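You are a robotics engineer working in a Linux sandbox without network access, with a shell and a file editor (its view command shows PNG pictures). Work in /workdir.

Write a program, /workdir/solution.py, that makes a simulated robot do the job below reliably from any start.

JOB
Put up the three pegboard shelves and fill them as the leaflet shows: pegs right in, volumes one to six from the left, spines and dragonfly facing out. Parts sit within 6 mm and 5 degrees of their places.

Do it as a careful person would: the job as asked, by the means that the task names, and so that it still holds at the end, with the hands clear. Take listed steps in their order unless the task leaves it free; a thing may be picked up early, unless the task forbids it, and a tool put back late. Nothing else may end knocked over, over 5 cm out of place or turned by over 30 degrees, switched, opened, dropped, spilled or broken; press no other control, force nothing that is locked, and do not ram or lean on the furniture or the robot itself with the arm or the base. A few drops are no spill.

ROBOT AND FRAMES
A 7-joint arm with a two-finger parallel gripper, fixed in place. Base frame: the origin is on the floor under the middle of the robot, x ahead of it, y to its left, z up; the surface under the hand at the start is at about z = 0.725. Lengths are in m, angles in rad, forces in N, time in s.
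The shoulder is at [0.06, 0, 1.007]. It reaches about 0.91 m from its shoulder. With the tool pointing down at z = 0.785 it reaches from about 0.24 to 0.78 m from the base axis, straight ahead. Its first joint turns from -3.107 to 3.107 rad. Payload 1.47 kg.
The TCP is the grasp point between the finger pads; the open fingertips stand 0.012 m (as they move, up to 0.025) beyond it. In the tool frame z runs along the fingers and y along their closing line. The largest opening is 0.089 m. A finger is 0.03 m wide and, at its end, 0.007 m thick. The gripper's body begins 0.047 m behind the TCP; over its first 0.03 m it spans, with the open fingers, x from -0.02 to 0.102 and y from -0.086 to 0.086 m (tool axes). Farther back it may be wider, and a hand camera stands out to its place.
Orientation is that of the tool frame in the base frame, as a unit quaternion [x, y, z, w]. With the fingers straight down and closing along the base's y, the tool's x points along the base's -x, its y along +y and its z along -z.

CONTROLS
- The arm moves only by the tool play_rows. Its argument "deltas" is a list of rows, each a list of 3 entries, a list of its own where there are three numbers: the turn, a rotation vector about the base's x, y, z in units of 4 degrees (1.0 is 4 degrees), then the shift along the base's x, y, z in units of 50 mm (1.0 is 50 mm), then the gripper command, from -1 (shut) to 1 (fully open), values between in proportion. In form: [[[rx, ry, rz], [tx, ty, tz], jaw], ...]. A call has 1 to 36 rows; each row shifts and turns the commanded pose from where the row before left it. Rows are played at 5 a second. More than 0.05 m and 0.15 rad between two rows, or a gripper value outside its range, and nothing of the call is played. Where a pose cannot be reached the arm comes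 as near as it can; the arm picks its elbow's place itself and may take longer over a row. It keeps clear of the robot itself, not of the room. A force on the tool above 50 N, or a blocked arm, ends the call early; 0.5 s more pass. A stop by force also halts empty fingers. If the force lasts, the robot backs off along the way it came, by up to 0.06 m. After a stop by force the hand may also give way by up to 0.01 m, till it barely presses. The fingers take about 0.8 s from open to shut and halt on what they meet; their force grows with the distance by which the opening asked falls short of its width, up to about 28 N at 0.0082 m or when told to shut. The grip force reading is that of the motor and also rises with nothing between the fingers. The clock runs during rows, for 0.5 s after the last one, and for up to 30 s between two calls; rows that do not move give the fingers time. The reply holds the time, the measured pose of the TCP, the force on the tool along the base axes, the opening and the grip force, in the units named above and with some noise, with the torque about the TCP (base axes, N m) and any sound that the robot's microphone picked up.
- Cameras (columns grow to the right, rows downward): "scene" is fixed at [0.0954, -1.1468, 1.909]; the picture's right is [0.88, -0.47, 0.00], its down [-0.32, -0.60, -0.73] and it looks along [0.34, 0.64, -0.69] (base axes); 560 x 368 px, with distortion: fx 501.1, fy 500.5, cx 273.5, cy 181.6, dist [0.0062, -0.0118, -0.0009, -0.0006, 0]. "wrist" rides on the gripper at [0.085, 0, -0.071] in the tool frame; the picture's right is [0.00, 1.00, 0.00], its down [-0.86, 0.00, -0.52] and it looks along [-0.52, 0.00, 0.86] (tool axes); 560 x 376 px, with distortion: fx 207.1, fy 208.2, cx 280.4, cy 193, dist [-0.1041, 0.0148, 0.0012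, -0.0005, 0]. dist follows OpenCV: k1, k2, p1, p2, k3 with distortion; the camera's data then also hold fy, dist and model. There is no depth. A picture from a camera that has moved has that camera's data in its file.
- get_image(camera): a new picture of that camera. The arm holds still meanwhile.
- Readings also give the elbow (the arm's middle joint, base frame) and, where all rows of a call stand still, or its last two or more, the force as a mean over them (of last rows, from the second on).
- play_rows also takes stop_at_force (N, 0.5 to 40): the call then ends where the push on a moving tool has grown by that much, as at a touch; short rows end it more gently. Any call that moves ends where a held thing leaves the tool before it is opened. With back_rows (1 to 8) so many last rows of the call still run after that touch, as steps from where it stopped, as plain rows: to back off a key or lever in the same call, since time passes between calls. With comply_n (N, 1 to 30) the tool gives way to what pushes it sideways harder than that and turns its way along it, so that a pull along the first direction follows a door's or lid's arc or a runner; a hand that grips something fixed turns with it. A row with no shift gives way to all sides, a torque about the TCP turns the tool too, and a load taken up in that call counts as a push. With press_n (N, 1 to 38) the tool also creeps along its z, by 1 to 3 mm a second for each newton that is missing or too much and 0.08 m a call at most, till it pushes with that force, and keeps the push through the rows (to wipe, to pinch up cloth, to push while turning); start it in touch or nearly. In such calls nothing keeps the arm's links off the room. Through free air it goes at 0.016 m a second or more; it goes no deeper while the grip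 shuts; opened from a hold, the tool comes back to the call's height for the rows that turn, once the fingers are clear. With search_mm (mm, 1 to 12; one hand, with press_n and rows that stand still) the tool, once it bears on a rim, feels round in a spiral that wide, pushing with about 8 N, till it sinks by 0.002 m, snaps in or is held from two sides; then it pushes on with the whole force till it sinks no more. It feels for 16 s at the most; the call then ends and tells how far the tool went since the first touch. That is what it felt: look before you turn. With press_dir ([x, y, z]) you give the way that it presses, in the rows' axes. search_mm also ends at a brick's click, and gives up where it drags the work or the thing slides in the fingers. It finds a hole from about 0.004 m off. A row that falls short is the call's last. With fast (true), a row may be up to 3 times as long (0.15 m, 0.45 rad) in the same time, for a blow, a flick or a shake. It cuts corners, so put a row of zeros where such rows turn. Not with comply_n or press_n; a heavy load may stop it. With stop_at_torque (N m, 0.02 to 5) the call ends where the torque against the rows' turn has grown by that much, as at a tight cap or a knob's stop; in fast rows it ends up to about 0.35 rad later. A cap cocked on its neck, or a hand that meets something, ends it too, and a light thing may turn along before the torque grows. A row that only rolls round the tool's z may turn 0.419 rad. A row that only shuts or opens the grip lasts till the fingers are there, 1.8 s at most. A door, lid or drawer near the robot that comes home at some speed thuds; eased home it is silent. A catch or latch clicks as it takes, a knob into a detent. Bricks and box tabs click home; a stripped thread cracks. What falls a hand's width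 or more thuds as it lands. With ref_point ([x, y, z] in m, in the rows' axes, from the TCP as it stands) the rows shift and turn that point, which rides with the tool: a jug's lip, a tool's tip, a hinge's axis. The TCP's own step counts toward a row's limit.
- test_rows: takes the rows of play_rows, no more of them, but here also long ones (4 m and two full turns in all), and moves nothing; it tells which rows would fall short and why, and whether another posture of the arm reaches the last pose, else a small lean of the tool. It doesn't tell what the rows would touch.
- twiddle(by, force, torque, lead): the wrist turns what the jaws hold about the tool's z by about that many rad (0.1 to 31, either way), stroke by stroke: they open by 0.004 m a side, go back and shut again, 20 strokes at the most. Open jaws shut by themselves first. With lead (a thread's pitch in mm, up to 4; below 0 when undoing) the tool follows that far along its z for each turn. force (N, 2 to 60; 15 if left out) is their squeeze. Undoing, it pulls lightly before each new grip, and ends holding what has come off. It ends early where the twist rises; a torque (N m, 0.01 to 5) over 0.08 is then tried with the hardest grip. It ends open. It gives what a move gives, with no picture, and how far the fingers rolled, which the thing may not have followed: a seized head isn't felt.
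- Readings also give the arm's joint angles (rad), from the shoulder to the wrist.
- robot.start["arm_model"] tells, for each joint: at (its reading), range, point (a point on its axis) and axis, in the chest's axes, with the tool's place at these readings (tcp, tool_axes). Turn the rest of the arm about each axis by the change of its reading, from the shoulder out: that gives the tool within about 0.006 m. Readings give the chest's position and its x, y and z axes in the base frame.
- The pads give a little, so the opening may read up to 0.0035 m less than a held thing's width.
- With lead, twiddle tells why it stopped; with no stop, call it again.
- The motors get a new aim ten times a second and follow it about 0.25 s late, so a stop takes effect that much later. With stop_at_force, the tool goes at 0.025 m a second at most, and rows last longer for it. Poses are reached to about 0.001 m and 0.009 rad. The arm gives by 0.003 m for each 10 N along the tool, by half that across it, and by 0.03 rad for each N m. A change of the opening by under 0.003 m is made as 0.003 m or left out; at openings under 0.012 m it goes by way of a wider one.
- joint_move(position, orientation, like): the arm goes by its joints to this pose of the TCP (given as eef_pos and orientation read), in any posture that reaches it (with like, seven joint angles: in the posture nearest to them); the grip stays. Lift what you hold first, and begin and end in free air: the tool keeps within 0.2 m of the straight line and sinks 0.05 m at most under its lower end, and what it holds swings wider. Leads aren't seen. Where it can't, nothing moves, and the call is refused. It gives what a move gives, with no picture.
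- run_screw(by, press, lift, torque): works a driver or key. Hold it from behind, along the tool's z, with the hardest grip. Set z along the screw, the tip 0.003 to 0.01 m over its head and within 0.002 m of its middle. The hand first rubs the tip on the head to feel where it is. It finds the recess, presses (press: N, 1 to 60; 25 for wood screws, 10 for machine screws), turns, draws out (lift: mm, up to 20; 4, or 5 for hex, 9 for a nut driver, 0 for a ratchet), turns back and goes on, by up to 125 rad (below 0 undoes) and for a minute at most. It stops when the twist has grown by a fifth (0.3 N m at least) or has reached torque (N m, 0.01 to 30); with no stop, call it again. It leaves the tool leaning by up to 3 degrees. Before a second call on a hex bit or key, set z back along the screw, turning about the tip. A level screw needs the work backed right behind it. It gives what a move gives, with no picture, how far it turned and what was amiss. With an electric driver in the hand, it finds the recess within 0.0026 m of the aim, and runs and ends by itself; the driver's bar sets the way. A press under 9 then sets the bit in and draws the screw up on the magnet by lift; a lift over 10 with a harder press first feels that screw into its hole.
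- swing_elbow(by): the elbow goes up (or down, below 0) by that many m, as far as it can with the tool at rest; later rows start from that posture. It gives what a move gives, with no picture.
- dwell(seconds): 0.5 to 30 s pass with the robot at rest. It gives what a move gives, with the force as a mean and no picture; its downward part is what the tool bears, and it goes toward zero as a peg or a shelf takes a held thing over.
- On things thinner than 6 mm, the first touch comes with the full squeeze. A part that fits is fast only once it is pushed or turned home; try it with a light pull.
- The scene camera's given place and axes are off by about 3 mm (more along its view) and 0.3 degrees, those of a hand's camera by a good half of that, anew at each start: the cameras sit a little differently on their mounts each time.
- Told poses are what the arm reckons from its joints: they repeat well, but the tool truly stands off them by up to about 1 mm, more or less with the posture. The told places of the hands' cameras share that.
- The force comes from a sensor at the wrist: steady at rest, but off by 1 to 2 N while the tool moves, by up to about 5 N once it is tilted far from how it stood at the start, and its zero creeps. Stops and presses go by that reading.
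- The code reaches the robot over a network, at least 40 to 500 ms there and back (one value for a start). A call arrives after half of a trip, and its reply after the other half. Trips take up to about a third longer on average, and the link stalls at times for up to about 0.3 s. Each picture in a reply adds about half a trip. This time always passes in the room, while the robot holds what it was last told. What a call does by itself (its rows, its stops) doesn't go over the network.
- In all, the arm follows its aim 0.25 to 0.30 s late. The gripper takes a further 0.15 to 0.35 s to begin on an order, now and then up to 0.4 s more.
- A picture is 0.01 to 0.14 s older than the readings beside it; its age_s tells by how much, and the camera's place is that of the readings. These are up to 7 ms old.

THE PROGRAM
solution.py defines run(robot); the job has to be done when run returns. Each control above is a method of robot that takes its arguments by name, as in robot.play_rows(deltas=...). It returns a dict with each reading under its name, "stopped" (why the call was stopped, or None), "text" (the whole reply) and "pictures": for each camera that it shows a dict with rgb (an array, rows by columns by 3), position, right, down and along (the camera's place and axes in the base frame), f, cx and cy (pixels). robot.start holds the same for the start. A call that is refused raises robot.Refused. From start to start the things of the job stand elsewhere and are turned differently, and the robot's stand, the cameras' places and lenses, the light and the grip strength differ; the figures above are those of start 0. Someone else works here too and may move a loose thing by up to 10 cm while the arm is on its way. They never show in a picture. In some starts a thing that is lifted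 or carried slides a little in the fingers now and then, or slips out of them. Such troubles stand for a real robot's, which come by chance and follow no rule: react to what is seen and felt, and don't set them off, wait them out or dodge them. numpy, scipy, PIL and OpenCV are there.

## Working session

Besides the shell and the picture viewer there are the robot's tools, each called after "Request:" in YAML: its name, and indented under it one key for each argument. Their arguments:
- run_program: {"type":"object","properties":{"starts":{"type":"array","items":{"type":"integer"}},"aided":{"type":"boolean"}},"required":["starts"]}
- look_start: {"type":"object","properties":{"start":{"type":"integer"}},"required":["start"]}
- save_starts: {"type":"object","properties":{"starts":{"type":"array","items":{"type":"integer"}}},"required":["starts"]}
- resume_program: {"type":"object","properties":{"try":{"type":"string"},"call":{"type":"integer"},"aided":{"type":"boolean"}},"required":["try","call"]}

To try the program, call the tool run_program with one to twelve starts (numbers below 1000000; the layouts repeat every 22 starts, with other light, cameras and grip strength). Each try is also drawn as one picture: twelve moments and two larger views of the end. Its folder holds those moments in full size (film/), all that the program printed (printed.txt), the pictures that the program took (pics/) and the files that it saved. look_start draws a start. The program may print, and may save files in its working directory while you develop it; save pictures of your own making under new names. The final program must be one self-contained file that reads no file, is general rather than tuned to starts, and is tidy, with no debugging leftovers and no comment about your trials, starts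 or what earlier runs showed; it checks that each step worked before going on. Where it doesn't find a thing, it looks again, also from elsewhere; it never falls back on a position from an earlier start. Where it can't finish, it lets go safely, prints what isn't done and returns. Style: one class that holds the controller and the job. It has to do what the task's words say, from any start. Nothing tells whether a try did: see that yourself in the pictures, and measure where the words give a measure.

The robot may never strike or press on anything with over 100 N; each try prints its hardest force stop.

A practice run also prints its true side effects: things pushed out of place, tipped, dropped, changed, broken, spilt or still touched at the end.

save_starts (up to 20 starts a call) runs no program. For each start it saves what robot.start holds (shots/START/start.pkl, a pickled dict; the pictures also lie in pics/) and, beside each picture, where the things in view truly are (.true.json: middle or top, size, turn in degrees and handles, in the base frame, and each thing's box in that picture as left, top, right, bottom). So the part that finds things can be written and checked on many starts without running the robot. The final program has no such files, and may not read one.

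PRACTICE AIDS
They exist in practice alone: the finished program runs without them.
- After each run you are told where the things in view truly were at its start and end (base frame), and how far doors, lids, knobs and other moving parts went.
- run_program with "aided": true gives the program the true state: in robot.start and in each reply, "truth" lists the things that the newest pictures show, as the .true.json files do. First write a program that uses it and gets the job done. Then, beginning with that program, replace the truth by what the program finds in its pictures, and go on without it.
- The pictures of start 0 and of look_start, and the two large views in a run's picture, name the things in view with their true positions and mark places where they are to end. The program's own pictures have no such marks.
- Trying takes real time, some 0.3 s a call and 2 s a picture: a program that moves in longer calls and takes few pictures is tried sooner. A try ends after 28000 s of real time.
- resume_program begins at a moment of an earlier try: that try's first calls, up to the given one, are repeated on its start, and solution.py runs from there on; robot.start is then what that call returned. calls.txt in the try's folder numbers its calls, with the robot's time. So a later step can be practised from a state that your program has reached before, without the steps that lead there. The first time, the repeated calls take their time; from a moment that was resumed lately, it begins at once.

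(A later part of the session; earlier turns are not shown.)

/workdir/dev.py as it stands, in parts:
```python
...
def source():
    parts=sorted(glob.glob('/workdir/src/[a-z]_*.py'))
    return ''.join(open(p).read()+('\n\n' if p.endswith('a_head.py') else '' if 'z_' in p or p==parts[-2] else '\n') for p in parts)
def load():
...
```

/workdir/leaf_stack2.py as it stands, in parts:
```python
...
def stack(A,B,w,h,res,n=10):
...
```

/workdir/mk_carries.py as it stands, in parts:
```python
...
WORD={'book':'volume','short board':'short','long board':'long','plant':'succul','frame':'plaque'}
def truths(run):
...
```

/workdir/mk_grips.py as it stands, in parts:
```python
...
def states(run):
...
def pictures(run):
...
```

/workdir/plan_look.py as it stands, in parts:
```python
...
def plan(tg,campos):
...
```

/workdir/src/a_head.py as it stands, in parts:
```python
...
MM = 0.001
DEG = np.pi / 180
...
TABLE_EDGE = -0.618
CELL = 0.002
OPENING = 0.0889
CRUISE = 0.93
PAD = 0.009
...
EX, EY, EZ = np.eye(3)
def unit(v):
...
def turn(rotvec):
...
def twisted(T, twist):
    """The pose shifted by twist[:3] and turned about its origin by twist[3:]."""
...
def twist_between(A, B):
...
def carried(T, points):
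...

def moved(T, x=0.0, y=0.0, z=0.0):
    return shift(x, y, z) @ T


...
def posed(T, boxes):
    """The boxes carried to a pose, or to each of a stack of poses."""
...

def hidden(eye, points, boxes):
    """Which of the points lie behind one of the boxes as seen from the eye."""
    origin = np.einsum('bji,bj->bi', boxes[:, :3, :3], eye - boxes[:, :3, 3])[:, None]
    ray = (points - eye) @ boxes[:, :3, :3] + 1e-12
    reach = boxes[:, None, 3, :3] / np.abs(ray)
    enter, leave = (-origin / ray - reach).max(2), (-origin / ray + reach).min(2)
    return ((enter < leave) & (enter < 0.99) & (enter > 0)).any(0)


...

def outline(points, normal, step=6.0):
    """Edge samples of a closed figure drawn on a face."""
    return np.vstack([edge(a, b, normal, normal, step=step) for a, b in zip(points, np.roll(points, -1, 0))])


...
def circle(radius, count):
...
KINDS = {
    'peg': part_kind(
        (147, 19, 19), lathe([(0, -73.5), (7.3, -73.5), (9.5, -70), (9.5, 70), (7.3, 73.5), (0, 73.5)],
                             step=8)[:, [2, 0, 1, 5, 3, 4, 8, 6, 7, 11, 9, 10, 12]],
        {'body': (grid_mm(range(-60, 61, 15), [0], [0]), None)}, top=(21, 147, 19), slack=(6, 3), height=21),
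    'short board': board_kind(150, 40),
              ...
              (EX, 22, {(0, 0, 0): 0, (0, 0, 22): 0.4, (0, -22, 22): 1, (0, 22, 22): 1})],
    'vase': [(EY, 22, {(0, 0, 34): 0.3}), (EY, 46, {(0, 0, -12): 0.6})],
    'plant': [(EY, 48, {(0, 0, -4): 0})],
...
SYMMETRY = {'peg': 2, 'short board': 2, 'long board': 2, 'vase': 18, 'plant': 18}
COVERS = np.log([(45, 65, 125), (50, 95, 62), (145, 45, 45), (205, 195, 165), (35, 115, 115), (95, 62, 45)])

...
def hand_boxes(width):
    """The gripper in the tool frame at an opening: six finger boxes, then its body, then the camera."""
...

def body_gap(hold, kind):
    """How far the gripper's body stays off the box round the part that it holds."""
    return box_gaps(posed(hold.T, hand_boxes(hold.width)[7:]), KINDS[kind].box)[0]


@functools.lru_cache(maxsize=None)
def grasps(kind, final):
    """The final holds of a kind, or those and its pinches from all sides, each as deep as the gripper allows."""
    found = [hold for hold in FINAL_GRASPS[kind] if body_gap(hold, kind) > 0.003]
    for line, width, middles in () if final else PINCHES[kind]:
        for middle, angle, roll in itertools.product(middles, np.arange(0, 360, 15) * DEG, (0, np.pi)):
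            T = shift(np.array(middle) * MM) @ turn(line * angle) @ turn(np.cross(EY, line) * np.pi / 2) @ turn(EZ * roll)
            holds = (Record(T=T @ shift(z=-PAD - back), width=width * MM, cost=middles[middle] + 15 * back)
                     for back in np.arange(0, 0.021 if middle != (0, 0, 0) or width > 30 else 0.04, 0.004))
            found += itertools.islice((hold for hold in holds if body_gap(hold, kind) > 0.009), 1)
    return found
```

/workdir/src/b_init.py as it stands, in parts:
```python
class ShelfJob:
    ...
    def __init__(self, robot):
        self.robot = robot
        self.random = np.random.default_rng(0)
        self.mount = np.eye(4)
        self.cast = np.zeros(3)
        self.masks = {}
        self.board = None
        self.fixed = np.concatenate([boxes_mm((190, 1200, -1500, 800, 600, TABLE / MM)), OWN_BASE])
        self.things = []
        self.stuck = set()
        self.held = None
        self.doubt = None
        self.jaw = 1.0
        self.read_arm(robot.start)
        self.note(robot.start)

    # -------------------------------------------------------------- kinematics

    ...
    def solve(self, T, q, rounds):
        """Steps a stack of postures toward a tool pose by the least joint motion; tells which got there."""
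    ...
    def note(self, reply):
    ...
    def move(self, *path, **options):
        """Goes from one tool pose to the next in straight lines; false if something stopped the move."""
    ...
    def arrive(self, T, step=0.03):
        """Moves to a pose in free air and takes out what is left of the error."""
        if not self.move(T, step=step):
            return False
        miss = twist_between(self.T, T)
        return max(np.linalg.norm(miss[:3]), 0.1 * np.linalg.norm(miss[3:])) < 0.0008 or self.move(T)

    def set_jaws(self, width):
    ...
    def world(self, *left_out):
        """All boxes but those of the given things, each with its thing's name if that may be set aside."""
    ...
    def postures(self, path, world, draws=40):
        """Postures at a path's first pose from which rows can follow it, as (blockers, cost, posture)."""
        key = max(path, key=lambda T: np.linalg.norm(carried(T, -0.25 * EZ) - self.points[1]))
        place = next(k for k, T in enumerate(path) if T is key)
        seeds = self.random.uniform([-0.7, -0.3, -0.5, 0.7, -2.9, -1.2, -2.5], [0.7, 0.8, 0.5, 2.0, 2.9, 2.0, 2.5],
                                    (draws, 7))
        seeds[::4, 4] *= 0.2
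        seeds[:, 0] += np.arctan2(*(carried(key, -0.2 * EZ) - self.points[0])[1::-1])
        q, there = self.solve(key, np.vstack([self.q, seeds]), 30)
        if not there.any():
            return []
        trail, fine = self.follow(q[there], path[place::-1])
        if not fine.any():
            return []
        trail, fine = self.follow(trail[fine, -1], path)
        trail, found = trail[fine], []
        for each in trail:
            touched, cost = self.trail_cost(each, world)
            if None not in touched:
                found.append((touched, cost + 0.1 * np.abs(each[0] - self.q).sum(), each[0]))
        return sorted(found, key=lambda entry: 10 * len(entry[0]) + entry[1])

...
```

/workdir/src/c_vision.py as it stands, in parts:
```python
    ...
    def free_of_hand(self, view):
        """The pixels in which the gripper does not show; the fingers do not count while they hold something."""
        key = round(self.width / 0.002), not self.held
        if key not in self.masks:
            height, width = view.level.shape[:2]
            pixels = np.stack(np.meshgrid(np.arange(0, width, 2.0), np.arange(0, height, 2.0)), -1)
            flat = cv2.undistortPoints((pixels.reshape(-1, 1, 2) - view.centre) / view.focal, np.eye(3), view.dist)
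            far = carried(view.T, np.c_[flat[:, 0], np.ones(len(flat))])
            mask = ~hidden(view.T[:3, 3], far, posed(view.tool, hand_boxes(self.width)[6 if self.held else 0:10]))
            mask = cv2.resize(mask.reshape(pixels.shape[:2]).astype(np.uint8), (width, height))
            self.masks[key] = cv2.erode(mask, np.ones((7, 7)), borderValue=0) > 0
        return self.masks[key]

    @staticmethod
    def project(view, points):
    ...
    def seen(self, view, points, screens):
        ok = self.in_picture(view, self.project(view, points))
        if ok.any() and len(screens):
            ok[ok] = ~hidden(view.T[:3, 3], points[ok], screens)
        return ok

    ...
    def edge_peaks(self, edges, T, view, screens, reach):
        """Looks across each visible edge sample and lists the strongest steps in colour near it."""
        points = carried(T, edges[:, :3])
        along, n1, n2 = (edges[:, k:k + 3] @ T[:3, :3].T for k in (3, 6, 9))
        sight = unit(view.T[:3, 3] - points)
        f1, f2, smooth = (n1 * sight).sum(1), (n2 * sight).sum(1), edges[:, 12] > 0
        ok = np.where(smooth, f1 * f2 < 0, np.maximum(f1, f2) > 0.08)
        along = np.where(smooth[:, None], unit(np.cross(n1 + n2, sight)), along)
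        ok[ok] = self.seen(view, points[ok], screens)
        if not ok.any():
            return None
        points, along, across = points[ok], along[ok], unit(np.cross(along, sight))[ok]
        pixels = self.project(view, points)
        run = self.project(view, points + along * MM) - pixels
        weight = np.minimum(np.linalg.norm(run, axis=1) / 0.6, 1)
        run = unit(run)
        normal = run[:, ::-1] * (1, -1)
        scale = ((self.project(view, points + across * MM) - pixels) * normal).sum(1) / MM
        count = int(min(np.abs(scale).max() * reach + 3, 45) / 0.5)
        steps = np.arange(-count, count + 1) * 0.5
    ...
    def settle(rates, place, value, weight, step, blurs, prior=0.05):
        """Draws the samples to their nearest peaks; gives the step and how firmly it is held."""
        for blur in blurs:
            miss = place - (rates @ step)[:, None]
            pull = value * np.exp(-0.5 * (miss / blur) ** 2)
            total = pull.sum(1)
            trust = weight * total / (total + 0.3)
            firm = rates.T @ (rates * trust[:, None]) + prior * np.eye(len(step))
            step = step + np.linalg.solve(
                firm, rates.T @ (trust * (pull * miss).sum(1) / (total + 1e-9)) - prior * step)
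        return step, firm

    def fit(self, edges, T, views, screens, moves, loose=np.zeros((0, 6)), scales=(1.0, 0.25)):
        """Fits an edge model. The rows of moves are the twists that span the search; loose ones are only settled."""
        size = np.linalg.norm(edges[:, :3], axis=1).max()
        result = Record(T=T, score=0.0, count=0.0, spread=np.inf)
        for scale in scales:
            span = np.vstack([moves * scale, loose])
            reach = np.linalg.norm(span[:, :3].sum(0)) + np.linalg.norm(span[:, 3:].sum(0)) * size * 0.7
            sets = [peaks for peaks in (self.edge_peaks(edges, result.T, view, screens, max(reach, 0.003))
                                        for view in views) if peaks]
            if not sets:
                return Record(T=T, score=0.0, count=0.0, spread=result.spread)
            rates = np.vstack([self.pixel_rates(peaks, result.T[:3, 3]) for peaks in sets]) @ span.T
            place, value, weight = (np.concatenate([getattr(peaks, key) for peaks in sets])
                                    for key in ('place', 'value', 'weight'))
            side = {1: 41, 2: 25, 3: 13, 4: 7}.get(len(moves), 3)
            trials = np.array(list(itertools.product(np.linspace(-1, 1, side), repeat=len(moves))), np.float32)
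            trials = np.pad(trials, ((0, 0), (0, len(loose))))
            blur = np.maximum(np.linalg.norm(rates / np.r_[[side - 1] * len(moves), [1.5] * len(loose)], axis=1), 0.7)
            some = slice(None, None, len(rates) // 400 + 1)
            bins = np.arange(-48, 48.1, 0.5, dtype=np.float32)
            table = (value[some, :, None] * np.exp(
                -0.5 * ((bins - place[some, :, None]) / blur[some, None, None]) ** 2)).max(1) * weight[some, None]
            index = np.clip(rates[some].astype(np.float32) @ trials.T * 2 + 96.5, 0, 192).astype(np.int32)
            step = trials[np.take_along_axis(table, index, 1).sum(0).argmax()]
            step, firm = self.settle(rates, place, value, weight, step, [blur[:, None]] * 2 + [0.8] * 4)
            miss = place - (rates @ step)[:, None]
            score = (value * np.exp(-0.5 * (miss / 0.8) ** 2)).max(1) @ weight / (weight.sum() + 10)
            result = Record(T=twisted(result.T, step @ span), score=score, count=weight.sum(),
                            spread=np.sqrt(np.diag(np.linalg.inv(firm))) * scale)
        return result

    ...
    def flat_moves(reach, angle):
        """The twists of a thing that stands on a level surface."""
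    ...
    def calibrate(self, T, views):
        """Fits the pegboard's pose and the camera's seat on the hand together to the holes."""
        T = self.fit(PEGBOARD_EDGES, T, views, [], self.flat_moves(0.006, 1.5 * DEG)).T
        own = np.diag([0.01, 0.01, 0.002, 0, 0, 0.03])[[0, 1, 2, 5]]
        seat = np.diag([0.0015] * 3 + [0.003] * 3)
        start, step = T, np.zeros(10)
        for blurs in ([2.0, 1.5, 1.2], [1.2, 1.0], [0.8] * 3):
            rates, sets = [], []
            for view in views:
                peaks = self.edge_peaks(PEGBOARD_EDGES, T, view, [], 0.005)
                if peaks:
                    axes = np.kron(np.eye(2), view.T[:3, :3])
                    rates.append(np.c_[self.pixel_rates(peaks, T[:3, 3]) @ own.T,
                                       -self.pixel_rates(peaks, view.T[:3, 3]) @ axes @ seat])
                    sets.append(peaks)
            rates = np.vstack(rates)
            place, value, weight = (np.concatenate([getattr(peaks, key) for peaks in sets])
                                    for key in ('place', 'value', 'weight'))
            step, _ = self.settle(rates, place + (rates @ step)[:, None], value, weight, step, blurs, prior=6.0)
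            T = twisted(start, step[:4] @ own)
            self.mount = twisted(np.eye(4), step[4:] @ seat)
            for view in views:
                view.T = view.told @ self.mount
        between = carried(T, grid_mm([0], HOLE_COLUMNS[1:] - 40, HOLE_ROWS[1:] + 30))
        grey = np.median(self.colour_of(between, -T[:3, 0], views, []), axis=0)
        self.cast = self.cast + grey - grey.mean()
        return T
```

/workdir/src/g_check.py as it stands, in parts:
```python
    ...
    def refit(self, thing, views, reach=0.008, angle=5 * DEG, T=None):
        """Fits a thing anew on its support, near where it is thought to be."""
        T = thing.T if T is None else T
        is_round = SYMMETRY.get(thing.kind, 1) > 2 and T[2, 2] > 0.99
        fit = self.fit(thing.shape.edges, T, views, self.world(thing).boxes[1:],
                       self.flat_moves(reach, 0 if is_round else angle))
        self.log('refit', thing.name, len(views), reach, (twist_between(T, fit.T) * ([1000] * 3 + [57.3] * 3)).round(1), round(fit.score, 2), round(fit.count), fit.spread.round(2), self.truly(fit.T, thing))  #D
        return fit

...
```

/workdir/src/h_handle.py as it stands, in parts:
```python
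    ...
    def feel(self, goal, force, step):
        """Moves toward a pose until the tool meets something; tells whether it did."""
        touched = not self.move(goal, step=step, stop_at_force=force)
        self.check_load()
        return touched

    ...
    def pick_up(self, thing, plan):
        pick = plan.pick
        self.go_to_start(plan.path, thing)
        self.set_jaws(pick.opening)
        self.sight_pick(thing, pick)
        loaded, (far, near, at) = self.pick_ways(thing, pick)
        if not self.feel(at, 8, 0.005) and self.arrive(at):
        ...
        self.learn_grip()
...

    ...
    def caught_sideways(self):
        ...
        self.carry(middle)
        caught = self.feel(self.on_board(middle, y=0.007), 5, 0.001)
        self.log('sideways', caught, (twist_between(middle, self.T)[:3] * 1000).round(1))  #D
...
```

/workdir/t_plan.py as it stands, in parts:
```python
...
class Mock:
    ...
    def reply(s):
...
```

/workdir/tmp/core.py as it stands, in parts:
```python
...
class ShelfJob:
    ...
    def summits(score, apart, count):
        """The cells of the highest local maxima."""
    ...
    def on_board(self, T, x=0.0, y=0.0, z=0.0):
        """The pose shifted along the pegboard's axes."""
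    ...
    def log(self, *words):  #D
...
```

```bash
cd /workdir && python - <<'E'
def sub(f,a,b):
    s=open('/workdir/src/'+f).read(); assert s.count(a)==1,(f,a,s.count(a)); open('/workdir/src/'+f,'w').write(s.replace(a,b))
sub('c_vision.py',", count=0.0, spread=np.inf)",", count=0.0)")
sub('c_vision.py',", count=0.0, spread=result.spread)",", count=0.0)")
sub('c_vision.py',""", count=weight.sum(),
                            spread=np.sqrt(np.diag(np.linalg.inv(firm))) * scale)""",", count=weight.sum())")
sub('c_vision.py',"step, firm = self.settle(","step = self.settle(")
sub('c_vision.py',"step, _ = self.settle(","step = self.settle(")
sub('c_vision.py',"        return step, firm\n","        return step\n")
sub('c_vision.py',"; gives the step and how firmly it is held.",", and gives the step that does it.")
sub('g_check.py'," fit.spread.round(2),","")
sub('h_handle.py',"""        touched = not self.move(goal, step=step, stop_at_force=force)
""","""        touched = not self.move(goal, step=step, stop_at_force=force) or np.linalg.norm((goal - self.T)[:3, 3]) > 0.004
        if touched and not self.stopped: self.log('SHORT', self.reply['text'][:400].replace('\\n', ' '))  #D
""")
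sub('a_head.py',"(EY, 22, {(0, 0, 34): 0.3})","(EY, 23, {(0, 0, 39): 0.3})")
sub('b_init.py','''        if not self.move(T, step=step):
            return False
        miss = twist_between(self.T, T)
        return max(np.linalg.norm(miss[:3]), 0.1 * np.linalg.norm(miss[3:])) < 0.0008 or self.move(T)
''','''        def distance():
            return np.linalg.norm(twist_between(self.T, T) * (1, 1, 1, 0.1, 0.1, 0.1))

        if distance() > 0.003 and not self.move(T, step=step):
            return False
        return distance() < 0.001 or self.move(twisted(self.T, 0.7 * twist_between(self.T, T)))
''')
E
t=$(grep -m1 "TROUBLE" runs/023_start21/log.txt | cut -d' ' -f1); awk -v t=$t '$1+0>=t-50 && $1+0<=t+12' runs/023_start21/log.txt | grep -v refit | sed -E 's/\[[-0-9., ]{38,}\] F/F/; s/  +/ /g' | cut -c1-150 | tail -32; for r in 2 15 21; do grep -h INSPECT runs/023_start$r/log.txt | sed -E 's/  +/ /g; s/\. / /g; s/INSPECT //; s/truth ..... /T/; s/ tilt.*//; s/volume/v/' | cut -d' ' -f2- | head -$((r==15?30:0)); done
```

```text
 534.1 play 9 {'stop_at_force': 6} [0.7357, 0.2788, 0.9026] F [0.6, 0.5, 1.3] w 0.0188 27.7 
534.1 peck 0.0 0.0 11.056889643598304
 536.8 play 9 {'stop_at_force': 14} [0.7608, 0.2789, 0.902] F [-4.3, -1.0, 2.8] w 0.0188 27.7 
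536.8 peg depth 36.15671088539551
 537.9 play 1 {} [0.7585, 0.2786, 0.9021] F [0.8, 0.5, 1.9] w 0.0188 28.0 
 540.6 play 8 {'stop_at_force': 5} [0.7579, 0.2802, 0.9019] F [0.7, -1.4, 1.7] w 0.0188 27.9 stopped in row 8: the force on the tool changed by as muc
540.6 sideways True [ 1.1 1.3 -0.1]
 541.7 play 1 {} [0.7565, 0.2793, 0.9021] F [0.9, -1.3, 1.5] w 0.0188 28.4 
541.7 released off [-4.2 0.9 -1. 0.4 0.1 0.1]
 543.2 play 1 {} [0.7565, 0.2793, 0.9022] F [0.7, -0.4, 1.9] w 0.0316 0.0 
 544.6 play 3 {} [0.715, 0.2786, 0.9325] F [0.4, -0.3, 1.5] w 0.0316 0.1 
 546.1 play 3 {} [0.6717, 0.2786, 0.9635] F [0.5, -0.1, 1.9] w 0.0316 0.1 
 550.2 play 1 {} [0.6715, 0.2791, 0.9638] F [0.6, -0.2, 1.8] w 0.0 22.6 
 552.1 play 4 {} [0.5657, 0.2799, 0.9712] F [0.7, -0.2, 1.9] w 0.0 23.0 
 558.0 play 25 {'stop_at_force': 13} [0.6586, 0.2792, 0.891] F [0.7, -0.2, 2.1] w 0.0 22.8 
 559.1 play 1 {} [0.6592, 0.2799, 0.8899] F [0.5, -0.6, 2.3] w 0.0 22.8 
 560.1 play 1 {} [0.6584, 0.2791, 0.8912] F [0.7, -0.3, 2.1] w 0.0 22.7 
 562.8 play 10 {'stop_at_force': 12} [0.6719, 0.2804, 0.8904] F [0.7, 0.0, 1.9] w 0.0 22.6 stopped in row 9: the force on the tool changed by as much 
562.8 pushed peg 1 [-3. 0.9 -0.2 -0.3 -0.1 0.2]
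 563.8 play 1 {} [0.6567, 0.2794, 0.8907] F [0.7, 0.0, 2.1] w 0.0 22.6 
 565.9 play 5 {} [0.5668, 0.2801, 0.97] F [0.7, -0.4, 2.1] w 0.0 23.0 
565.9 plan peg 2 (set(), 7.1, [0.778, 0.198], '', [0.0, 0.0], False, 0.016, [-17.0, 0.0, 13.0], [0.64, -0.0, -0.77])
565.9 CHECKPOINT peg 2
 568.1 play 4 {} [0.5671, 0.2795, 1.0311] F [0.8, -0.1, 1.8] w 0.0 23.1 
 570.1 play 4 {} [0.5668, 0.28, 1.0902] F [0.6, -0.2, 2.1] w 0.0 22.8 
 572.0 play 4 {} [0.567, 0.28, 1.1507] F [0.2, -0.1, 1.8] w 0.0 22.6 
572.0 TROUBLE the arm found no way there
572.0 plan peg 2 (set(), 13.6, [0.778, 0.198], '', [0.0, 0.0], False, 0.016, [-17.0, 0.0, 13.0], [0.64, -0.0, -0.77])
572.0 CHECKPOINT peg 2
 576.5 swing like [ 1.48 -0.72 -1.35 2.54 -1.72 0.64 1.37] off 0.04 [0.5323, 0.0612, 0.9122] F [0.4, 0.0, 1.6] w 0.0 22.7 
 578.1 play 1 {} [0.5327, 0.0611, 0.9125] F [0.2, -0.1, 1.7] w 0.0348 0.0 
 583.2 play 18 {'stop_at_force': 13} [0.5323, 0.0607, 0.8242] F [0.4, 0.0, 2.0] w 0.0348 0.1 
long board [ 0.6 -1 0 -0 0 0.1] True truth long [-0.1 -1.4 0.1] yaw 0
left board [ 0.4 -1.9 0 0 0 -0.4] True T[ 0.3 -1.4 0.1] yaw 0
right board [ 1.1 -0.9 0 0 0 0.1] True T[-0.6 -1.4 0.1] yaw 0
left bookend [ 0.7 -0.4 0 -0 0 -0.6] True T[-0.4 -0.4 0.1] yaw 0
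v 1 [-10.1 -0.4 0 0 0 -0 ] False truth blue [-10.5 -1.4 0.1] yaw 0
v 1 [-0.5 -0.6 0 -0 0 -0.1] True truth blue [-1.5 -1.4 0.1] yaw 0
v 2 [-35.5 -1 0 -0 0 -0.3] False truth blue [-1.5 21.8 0.1] yaw 0
v 2 [-1.4 -0.8 0 -0 0 0.3] True T[-1.5 -1.2 0.1] yaw 0
v 3 [-33.8 -0.6 0 -0 -0 -0.6] False T[-1.6 22 0.1] yaw 0
v 3 [ 0.2 -0.7 0 0 -0 -0.1] True T[-1.6 -1 0.1] yaw 0
v 4 [-34.8 -1 0 -0 -0 -0.6] False T[-1.6 22.2 0.1] yaw 0
v 4 [-2.1 -0.3 0 0 -0 -0.1] True T[-1.6 -0.8 0.1] yaw 0
v 5 [-30.7 -0.4 0 -0 -0 0.1] False T[-0.7 22.4 0.1] yaw 0
v 5 [-2.7 -1.4 0 -0 -0 -0.2] True truth teal [-2.7 -1.6 0.1] yaw 0
v 6 [-39.2 0.7 0 0 0 0.7] False truth teal [-2.7 22.6 0.1] yaw 0
v 6 [-0.3 0.3 0 -0 -0 0.2] True T[-1.7 -0.4 0.1] yaw 0
right bookend [-20.4 -30 0 0 -0 1.3] False T[ -0.8 179.6 0.1] yaw 0
right bookend [-21.4 -2.6 0 0 -0 1.9] False T[ -0.8 179.6 0.1] yaw 0
right bookend [-1.4 -3.2 0 -0 -0 2 ] False T[ -0.8 179.6 0.1] yaw 0
right bookend [-1.4 -2 0 -0 -0 1.2] True T[ -0.8 179.6 0.1] yaw 0
plant [ 1 -0.9 0 -0 0 -0.3] True 
vase [3.4 1.2 0 0 0 0.1] False 
vase [ 0.4 -0.3 0 -0 -0 -0.2] True 
```

```bash
cd /workdir
python - <<'E'
def sub(f,a,b):
    s=open('/workdir/src/'+f).read(); assert s.count(a)==1,(f,a,s.count(a)); open('/workdir/src/'+f,'w').write(s.replace(a,b))
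sub('h_handle.py',"self.on_board(middle, y=0.007)","self.on_board(middle, y=0.009)")
# posture hint
sub('b_init.py',"q, there = self.solve(key, np.vstack([self.q, seeds]), 30)","q, there = self.solve(key, np.vstack([self.q, self.planned, seeds]), 30)")
sub('b_init.py',"        self.note(robot.start)\n","        self.note(robot.start)\n        self.planned = self.q\n")
sub('h_handle.py',"        pick = plan.pick\n        self.go_to_start","        pick, self.planned = plan.pick, plan.q\n        self.go_to_start")
sub('a_head.py','''def hidden(eye, points, boxes):
    """Which of the points lie behind one of the boxes as seen from the eye."""
''','''def sight(eye, points, boxes):
    """What share of the way from the eye to each of the points is free of the boxes."""
''')
sub('a_head.py',"    return ((enter < leave) & (enter < 0.99) & (enter > 0)).any(0)\n","    return np.where((enter < leave) & (enter > 0), enter, 1).min(0, initial=1)\n")
sub('c_vision.py','''            height, width = view.level.shape[:2]
            pixels = np.stack(np.meshgrid(np.arange(0, width, 2.0), np.arange(0, height, 2.0)), -1)
            flat = cv2.undistortPoints((pixels.reshape(-1, 1, 2) - view.centre) / view.focal, np.eye(3), view.dist)
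            far = carried(view.T, np.c_[flat[:, 0], np.ones(len(flat))])
            mask = ~hidden(view.T[:3, 3], far, posed(view.tool, hand_boxes(self.width)[6 if self.held else 0:10]))
            mask = cv2.resize(mask.reshape(pixels.shape[:2]).astype(np.uint8), (width, height))
            self.masks[key] = cv2.erode(mask, np.ones((7, 7)), borderValue=0) > 0
        return self.masks[key]
''','''            mask = self.ranges(view, posed(view.tool, hand_boxes(self.width)[6 if self.held else 0:10])) > 0.99
            self.masks[key] = cv2.erode(mask.astype(np.uint8), np.ones((7, 7)), borderValue=0) > 0
        return self.masks[key]

    @staticmethod
    def ranges(view, boxes):
        """For each pixel the distance to the nearest of the boxes, up to a metre."""
        height, width = view.level.shape[:2]
        pixels = np.stack(np.meshgrid(np.arange(0.5, width, 2.0), np.arange(0.5, height, 2.0)), -1)
        flat = cv2.undistortPoints((pixels.reshape(-1, 1, 2) - view.centre) / view.focal, np.eye(3), view.dist)
        far = carried(view.T, unit(np.c_[flat[:, 0], np.ones(len(flat))]))
        found = np.concatenate([sight(view.T[:3, 3], some, boxes) for some in np.array_split(far, 40)])
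        return cv2.resize(found.reshape(pixels.shape[:2]), (width, height), interpolation=cv2.INTER_NEAREST)
''')
sub('c_vision.py',"ok[ok] = ~hidden(view.T[:3, 3], points[ok], screens)","ok[ok] = sight(view.T[:3, 3], points[ok], screens) > 0.99")
sub('c_vision.py',"""        sight = unit(view.T[:3, 3] - points)
        f1, f2, smooth = (n1 * sight).sum(1), (n2 * sight).sum(1), edges[:, 12] > 0
        ok = np.where(smooth, f1 * f2 < 0, np.maximum(f1, f2) > 0.08)
        along = np.where(smooth[:, None], unit(np.cross(n1 + n2, sight)), along)
""","""        toward = unit(view.T[:3, 3] - points)
        ok, along = showing(edges, toward @ T[:3, :3], 0.08)
        along = along @ T[:3, :3].T
""")
sub('c_vision.py',"        along, n1, n2 = (edges[:, k:k + 3] @ T[:3, :3].T for k in (3, 6, 9))\n","")
sub('c_vision.py',"unit(np.cross(along, sight))[ok]","unit(np.cross(along, toward))[ok]")
sub('a_head.py','''def outline(points''','''def showing(edges, toward, least):
    """Which edge samples show from the given directions, and along which lines they then run."""
    first, second, smooth = (edges[:, 6:9] * toward).sum(1), (edges[:, 9:12] * toward).sum(1), edges[:, 12] > 0
    contour = unit(np.cross(edges[:, 6:9] + edges[:, 9:12], toward))
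    return (np.where(smooth, first * second < 0, np.maximum(first, second) > least),
            np.where(smooth[:, None], contour, edges[:, 3:6]))


def outline(points''')
sub('a_head.py','''def moved(T''','''def attitude(down):
    """The least turn that makes a direction point down."""
    axis = np.cross(down, -EZ)
    return turn((unit(axis) if axis.any() else EX) * np.arccos(-unit(down)[2]))


def moved(T''')
sub('a_head.py','''COVERS = ''','''# The directions that can point down when a part rests on a level surface.
STANCES = dict.fromkeys(KINDS, (-EZ, EZ, -EX, EX, -EY, EY)) | {
    'peg': (-EZ,), 'bookend': (-EZ, -EY, -EX, EX, unit(EY + 0.28 * EZ)), 'vase': (-EZ, EY, unit(EY + 0.2 * EZ)),
    'plant': (-EZ, unit(EY - 0.12 * EZ))}
# Half turns that leave the box round a part as it is, and the parts whose outline they keep.
FLIPS = [np.eye(4)] + [turn(axis * np.pi) for axis in (EX, EY, EZ)]
SLABS = ('book', 'frame', 'short board', 'long board')
# The directions into which edges in space are sorted.
LINES = np.vstack([np.c_[circle(np.cos(rise * DEG), count), np.full(count, np.sin(rise * DEG))][:used]
                   for rise, count, used in ((0, 24, 12), (25, 14, 14), (52, 9, 9), (90, 1, 1))])
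COVERS = ''')
sub('a_head.py',"CELL = 0.002\n","CELL = 0.002\nVOXEL = 0.004\n")
sub('a_head.py','''def body_gap(''','''@functools.lru_cache(maxsize=None)
def downs(kind):
    """Directions in a part's frame that stand for all ways in which it can lean."""
    if kind == 'peg':
        return np.insert(circle(1, 48)[:13], 1, 0, axis=1)
    if kind in ('vase', 'plant'):
        return np.insert(circle(1, 36)[:19, ::-1], 0, 0, axis=1)
    count = 500 if kind in SLABS else 220
    z, angle = np.linspace(-1, 1, count), np.arange(count) * np.pi * (3 - np.sqrt(5))
    found = np.c_[np.sqrt(1 - z * z)[:, None] * np.c_[np.cos(angle), np.sin(angle)], z]
    return found[(found[:, :2] >= 0).all(1)] if kind in SLABS else found


def body_gap(''')
E
cat > src/d_seek.py <<'E'
    # --------------------------------------------- looking for parts in any pose

    def edge_volume(self, views, corner, cells, screens):
        """For each of the lines and each voxel, how strongly the views show an edge there that runs that way."""
        axes = [corner[k] + VOXEL * np.arange(cells[k], dtype=np.float32) for k in (2, 1, 0)]
        voxels = np.stack(np.meshgrid(*axes, indexing='ij')[::-1], -1)
        coarse = voxels[2::5, 2::5, 2::5]
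        parent = np.arange(coarse[..., 0].size).reshape(coarse.shape[:3]).repeat(5, 0).repeat(5, 1).repeat(5, 2).ravel()
        found, total = np.zeros((len(LINES), parent.size), np.uint16), np.ones(parent.size, np.uint16)
        voxels, coarse = voxels.reshape(-1, 3), coarse.reshape(-1, 1, 3)
        for view in views:
            gx, gy = (layer / view.layers[0] for layer in view.layers[1:])
            double = (gy * gy - gx * gx).sum(2) - 2j * (gx * gy).sum(2)
            strength = np.sqrt(np.abs(double))
            double *= np.sqrt(strength / (strength + 0.04)) / (strength ** 2 + 1e-9)
            maps = np.maximum((double[..., None] * np.exp(-2j * np.pi * np.arange(12) / 12)).real, 0).astype(np.float32) ** 2
            maps = cv2.dilate(maps, np.ones((3, 3)))
            maps = (np.maximum(maps - 0.6 * cv2.blur(maps, (25, 25)), 0) * 255).astype(np.uint8)
            u, v = np.clip(self.project(view, voxels) + 0.5, 0, np.array(maps.shape[1::-1]) - 1).astype(int).T
            shown = np.nonzero(view.free[v, u] & (np.linalg.norm(voxels - view.T[:3, 3], axis=1)
                                                  < self.ranges(view, screens)[v, u] - VOXEL))[0]
            run = self.project(view, coarse + LINES * MM) - self.project(view, coarse)
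            bins = np.round(np.arctan2(run[..., 1], run[..., 0]) * 12 / np.pi).astype(np.int8).T % 12
            first, block = ((v * maps.shape[1] + u) * 12)[shown], parent[shown]
            for sums, line in zip(found, bins):
                sums[shown] += maps.ravel()[first + line[block]]
            total[shown] += 1
        return (found // total).astype(np.uint8).reshape(len(LINES), *cells[::-1])

    def volume_spots(self, kind, volume, corner, leanings, count):
        """The poses at which a kind's edges, as they show from above, meet the most in an edge volume.

        Each leaning is a direction that points down, with the heights of the lowest point to be tried.
        """
        edges, radius = KINDS[kind].edges, np.linalg.norm(KINDS[kind].half)
        pad = int(radius / VOXEL) + 2
        windows = np.lib.stride_tricks.sliding_window_view(
            np.pad(volume, ((0, 0), (0, 2 * pad), (pad, pad), (pad, pad))), volume.shape[2:], (2, 3))
        best, which, poses = np.zeros(volume.shape[2:], np.float32), np.zeros(volume.shape[2:], int), []
        for down, heights in leanings:
            lean = attitude(down)
            shown, along = showing(edges, -down, 0.2)
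            some = np.nonzero(shown)[0][np.linspace(0, shown.sum() - 1, min(shown.sum(), 48)).astype(int)]
            lean[2, 3] = (edges[:, :3] @ down).max()
            still = kind in ('vase', 'plant') and abs(down[2]) > 0.999
            for yaw in np.arange(0, 2 * np.pi, 7 if still else max(0.009 / radius, 5 * DEG)):
                T = turn(EZ * yaw) @ lean
                x, y, z = np.round(carried(T, edges[some, :3]) / VOXEL).astype(int).T
                line = np.abs(along[some] @ T[:3, :3].T @ LINES.T).argmax(1)
                for level in np.round(np.array(heights) / VOXEL).astype(int):
                    score = windows[line, z + level, y + pad, x + pad].sum(0, np.uint16) / np.float32(255 * (len(some) + 6))
                    which[score > best] = len(poses)
                    np.maximum(best, score, out=best)
                    poses.append(moved(T, z=level * VOXEL))
        return [moved(poses[which[j, i]], corner + VOXEL * np.array([i, j, 0])) for j, i in self.summits(best, 5, count)]

    def sightings(self, thing, views, floor, extent):
        """Fits of a thing in any pose on or above a level area with the given middle; the best come first."""
        kind, screens = thing.kind, self.world(thing).boxes[1:]
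        cells = np.ceil(np.r_[2 * np.array(extent), 0.135] / VOXEL / 5).astype(int) * 5
        corner = floor - np.r_[extent, 0]
        volume = self.edge_volume(views, corner, cells, screens)
        stances = [down for down in STANCES[kind] if kind not in SLABS or down.min() < 0]
        low = [down for down in downs(kind) if np.abs(down) @ thing.shape.half < thing.shape.half.min() + 0.02]
        found = []
        for level, count, leanings in (
                (True, 12, [(down, [0]) for down in stances]),
                (False, 12, [(down, np.arange(0.008, 0.11, 0.006)) for down in stances]),
                (False, 16, [(down, [0]) for down in downs(kind)] + [(down, [0.008, 0.016]) for down in low])):
            moves = self.flat_moves(0.005, 5 * DEG) if level else np.diag([0.004] * 3 + [4 * DEG] * 3)
            for T in self.volume_spots(kind, volume, corner, leanings, count):
                found.append(self.fit(thing.shape.edges, T, views, screens, moves))
                found[-1].level, found[-1].seed = level, T
        return sorted(found, key=lambda fit: -fit.score)
E
cat > mk_seeks.py <<'E'
from mk_carries import *
out=[]
for run in sorted(sum((glob.glob(f'runs/{p}_start*') for p in sys.argv[1:]),[])):
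    S=states(run); ts,fs=pictures(run); TR=truths(run); tt=np.array([t[0] for t in TR])
    starts=[float(l.split()[0]) for l in open(run+'/log.txt') if ' SEEK ' in l]
    for t,label,st in S:
        if not label.startswith('sought'): continue
        t0=max(s for s in starts if s<=t); ks=[k for k in range(len(tt)) if t0<tt[k]<=t+0.01]
        th=[x for x in st['things'] if x.name==label[7:]][0]
        tr={}
        for k in ks:
            for x in TR[k][2] or []:
                if WORD.get(th.kind,th.kind) in x['name'] and (th.kind!='book' or x['name'].startswith(['blue','green','red','cream','teal','brown'][int(th.name[-1])-1])): tr[tuple(np.round(x['centre'],2))]=x
        tr=[x for x in tr.values() if all(o.T is None or np.linalg.norm(o.T[:3,3]-x['centre'])>0.012 for o in st['things'])]
        tr.sort(key=lambda x:np.linalg.norm(x['centre'][:2]-th.last[:2,3]))
        for o in st['things']: o.shape=None
        out.append(dict(run=run,t=t,name=th.name,state=st,files=[fs[k] for k in ks],truth=tr))
        dy=st['board'][1,3]
        print(len(out)-1,run[5:],th.name,len(ks),'from',(th.last[:3,3]-(0,dy,.725)).round(2),[((np.array(x['centre'])-(0,dy,.725)).round(3).tolist(),x.get('tilt')) for x in tr[:1]],len(tr))
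pickle.dump(out,open('tmp/seeks.pkl','wb'))
E
python mk_seeks.py 019 023 2>&1 | sed 's/_start/./; s/, / /g' | tail -60
```

```text
0 019.0 volume 3 6 from [ 0.5  -0.44  0.07] [([0.485 -0.428 0.065] 0)] 1
1 019.0 peg 6 6 from [ 0.78 -0.28  0.24] [([0.739 -0.212 0.01] 90)] 1
2 019.1 peg 1 6 from [0.69 0.28 0.17] [([0.694 0.278 0.01] 90)] 1
3 019.1 peg 2 6 from [0.72 0.2  0.16] [([0.724 0.197 0.01] 90)] 2
4 019.1 peg 3 6 from [0.7  0.12 0.11] [([0.706 0.118 0.014] 90)] 3
5 019.1 peg 4 6 from [ 0.7  -0.12  0.11] [([0.706 -0.122 0.014] 90)] 4
6 019.1 peg 5 5 from [ 0.55 -0.09  0.17] [([0.551 -0.09 0.021] 90)] 5
7 019.1 peg 6 6 from [ 0.6  -0.21  0.21] [([0.628 -0.118 0.013] 90)] 6
8 019.1 long board 6 from [ 0.66 -0.33  0.22] [([0.57 -0.449 0.008] 180)] 1
9 019.1 left board 6 from [ 0.62 -0.08  0.23] [([0.718 -0.17 0.025] 171)] 1
10 019.1 right board 6 from [ 0.58 -0.28  0.24] [([0.652 -0.263 0.036] 180)] 2
11 019.1 left bookend 6 from [0.62 0.12 0.2 ] [] 0
12 019.1 volume 1 6 from [ 0.43 -0.47  0.07] [([0.381 -0.504 0.023] 80)] 1
13 019.1 volume 3 6 from [ 0.35 -0.54  0.07] [([0.28 -0.578 0.027] 76)] 1
14 019.1 volume 4 6 from [ 0.24 -0.6   0.07] [([0.199 -0.622 0.011] 90)] 1
15 019.1 volume 5 6 from [ 0.5  -0.43  0.07] [([0.445 -0.497 0.034] 80)] 1
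16 019.1 volume 6 6 from [0.64 0.12 0.23] [([0.741 0.124 0.049] 90)] 1
17 019.1 right bookend 6 from [ 0.74 -0.09  0.18] [([0.712 0.048 0.03] 75)] 1
18 019.1 plant 6 from [ 0.67 -0.24  0.36] [] 0
19 019.1 frame 6 from [ 0.59 -0.36  0.04] [] 0
20 019.1 vase 6 from [0.54 0.29 0.25] [] 0
21 019.4 volume 1 6 from [0.64 0.27 0.07] [([0.636 0.268 0.065] 0)] 1
22 019.4 volume 5 6 from [0.59 0.21 0.07] [([0.587 0.211 0.065] 0)] 1
23 019.4 left bookend 6 from [0.64 0.09 0.2 ] [] 0
24 019.4 volume 2 6 from [0.73 0.03 0.19] [([0.62 -0.034 0.025] 79)] 1
25 019.4 volume 3 6 from [0.69 0.   0.21] [([0.618 0.077 0.038] 68)] 1
26 019.4 volume 4 6 from [ 0.28 -0.61  0.23] [([0.256 -0.577 0.065] 0)] 1
27 019.4 volume 6 5 from [0.52 0.06 0.43] [([0.492 0.136 0.029] 106)] 1
28 019.4 right bookend 6 from [0.49 0.24 0.04] [([0.492 0.237 0.04] 0)] 1
29 019.4 plant 6 from [ 0.64 -0.24  0.36] [] 0
30 019.4 frame 6 from [0.77 0.27 0.25] [] 0
31 019.4 vase 6 from [0.66 0.2  0.28] [] 0
32 019.5 frame 6 from [ 0.44 -0.36  0.21] [] 0
33 019.5 peg 1 6 from [0.64 0.28 0.19] [([0.654 0.176 0.012] 88)] 1
34 019.5 peg 2 6 from [0.72 0.2  0.16] [([0.685 0.205 0.021] 80)] 2
35 019.5 peg 3 6 from [0.64 0.12 0.19] [([0.621 0.181 0.012] 88)] 3
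36 019.5 peg 4 6 from [ 0.64 -0.12  0.19] [([0.666 -0.083 0.013] 88)] 4
37 019.5 peg 5 5 from [ 0.57 -0.12  0.19] [([0.588 -0.065 0.022] 86)] 5
38 019.5 peg 6 6 from [ 0.69 -0.28  0.24] [([0.698 -0.358 0.01] 90)] 6
39 019.5 long board 6 from [ 0.28 -0.64  0.22] [([0.284 -0.647 0.052] 90)] 1
40 023.15 frame 6 from [0.63 0.11 0.3 ] [] 0
41 023.2 volume 6 6 from [ 0.26 -0.62  0.23] [([0.217 -0.508 0.045] 90)] 1
42 023.2 left board 5 from [ 0.55 -0.23  0.06] [([0.575 -0.224 0.057] 90)] 1
43 023.21 volume 6 6 from [0.62 0.11 0.26] [([0.737 0.17 0.045] 90)] 1
44 023.21 right bookend 5 from [ 0.48 -0.32  0.2 ] [] 0
```

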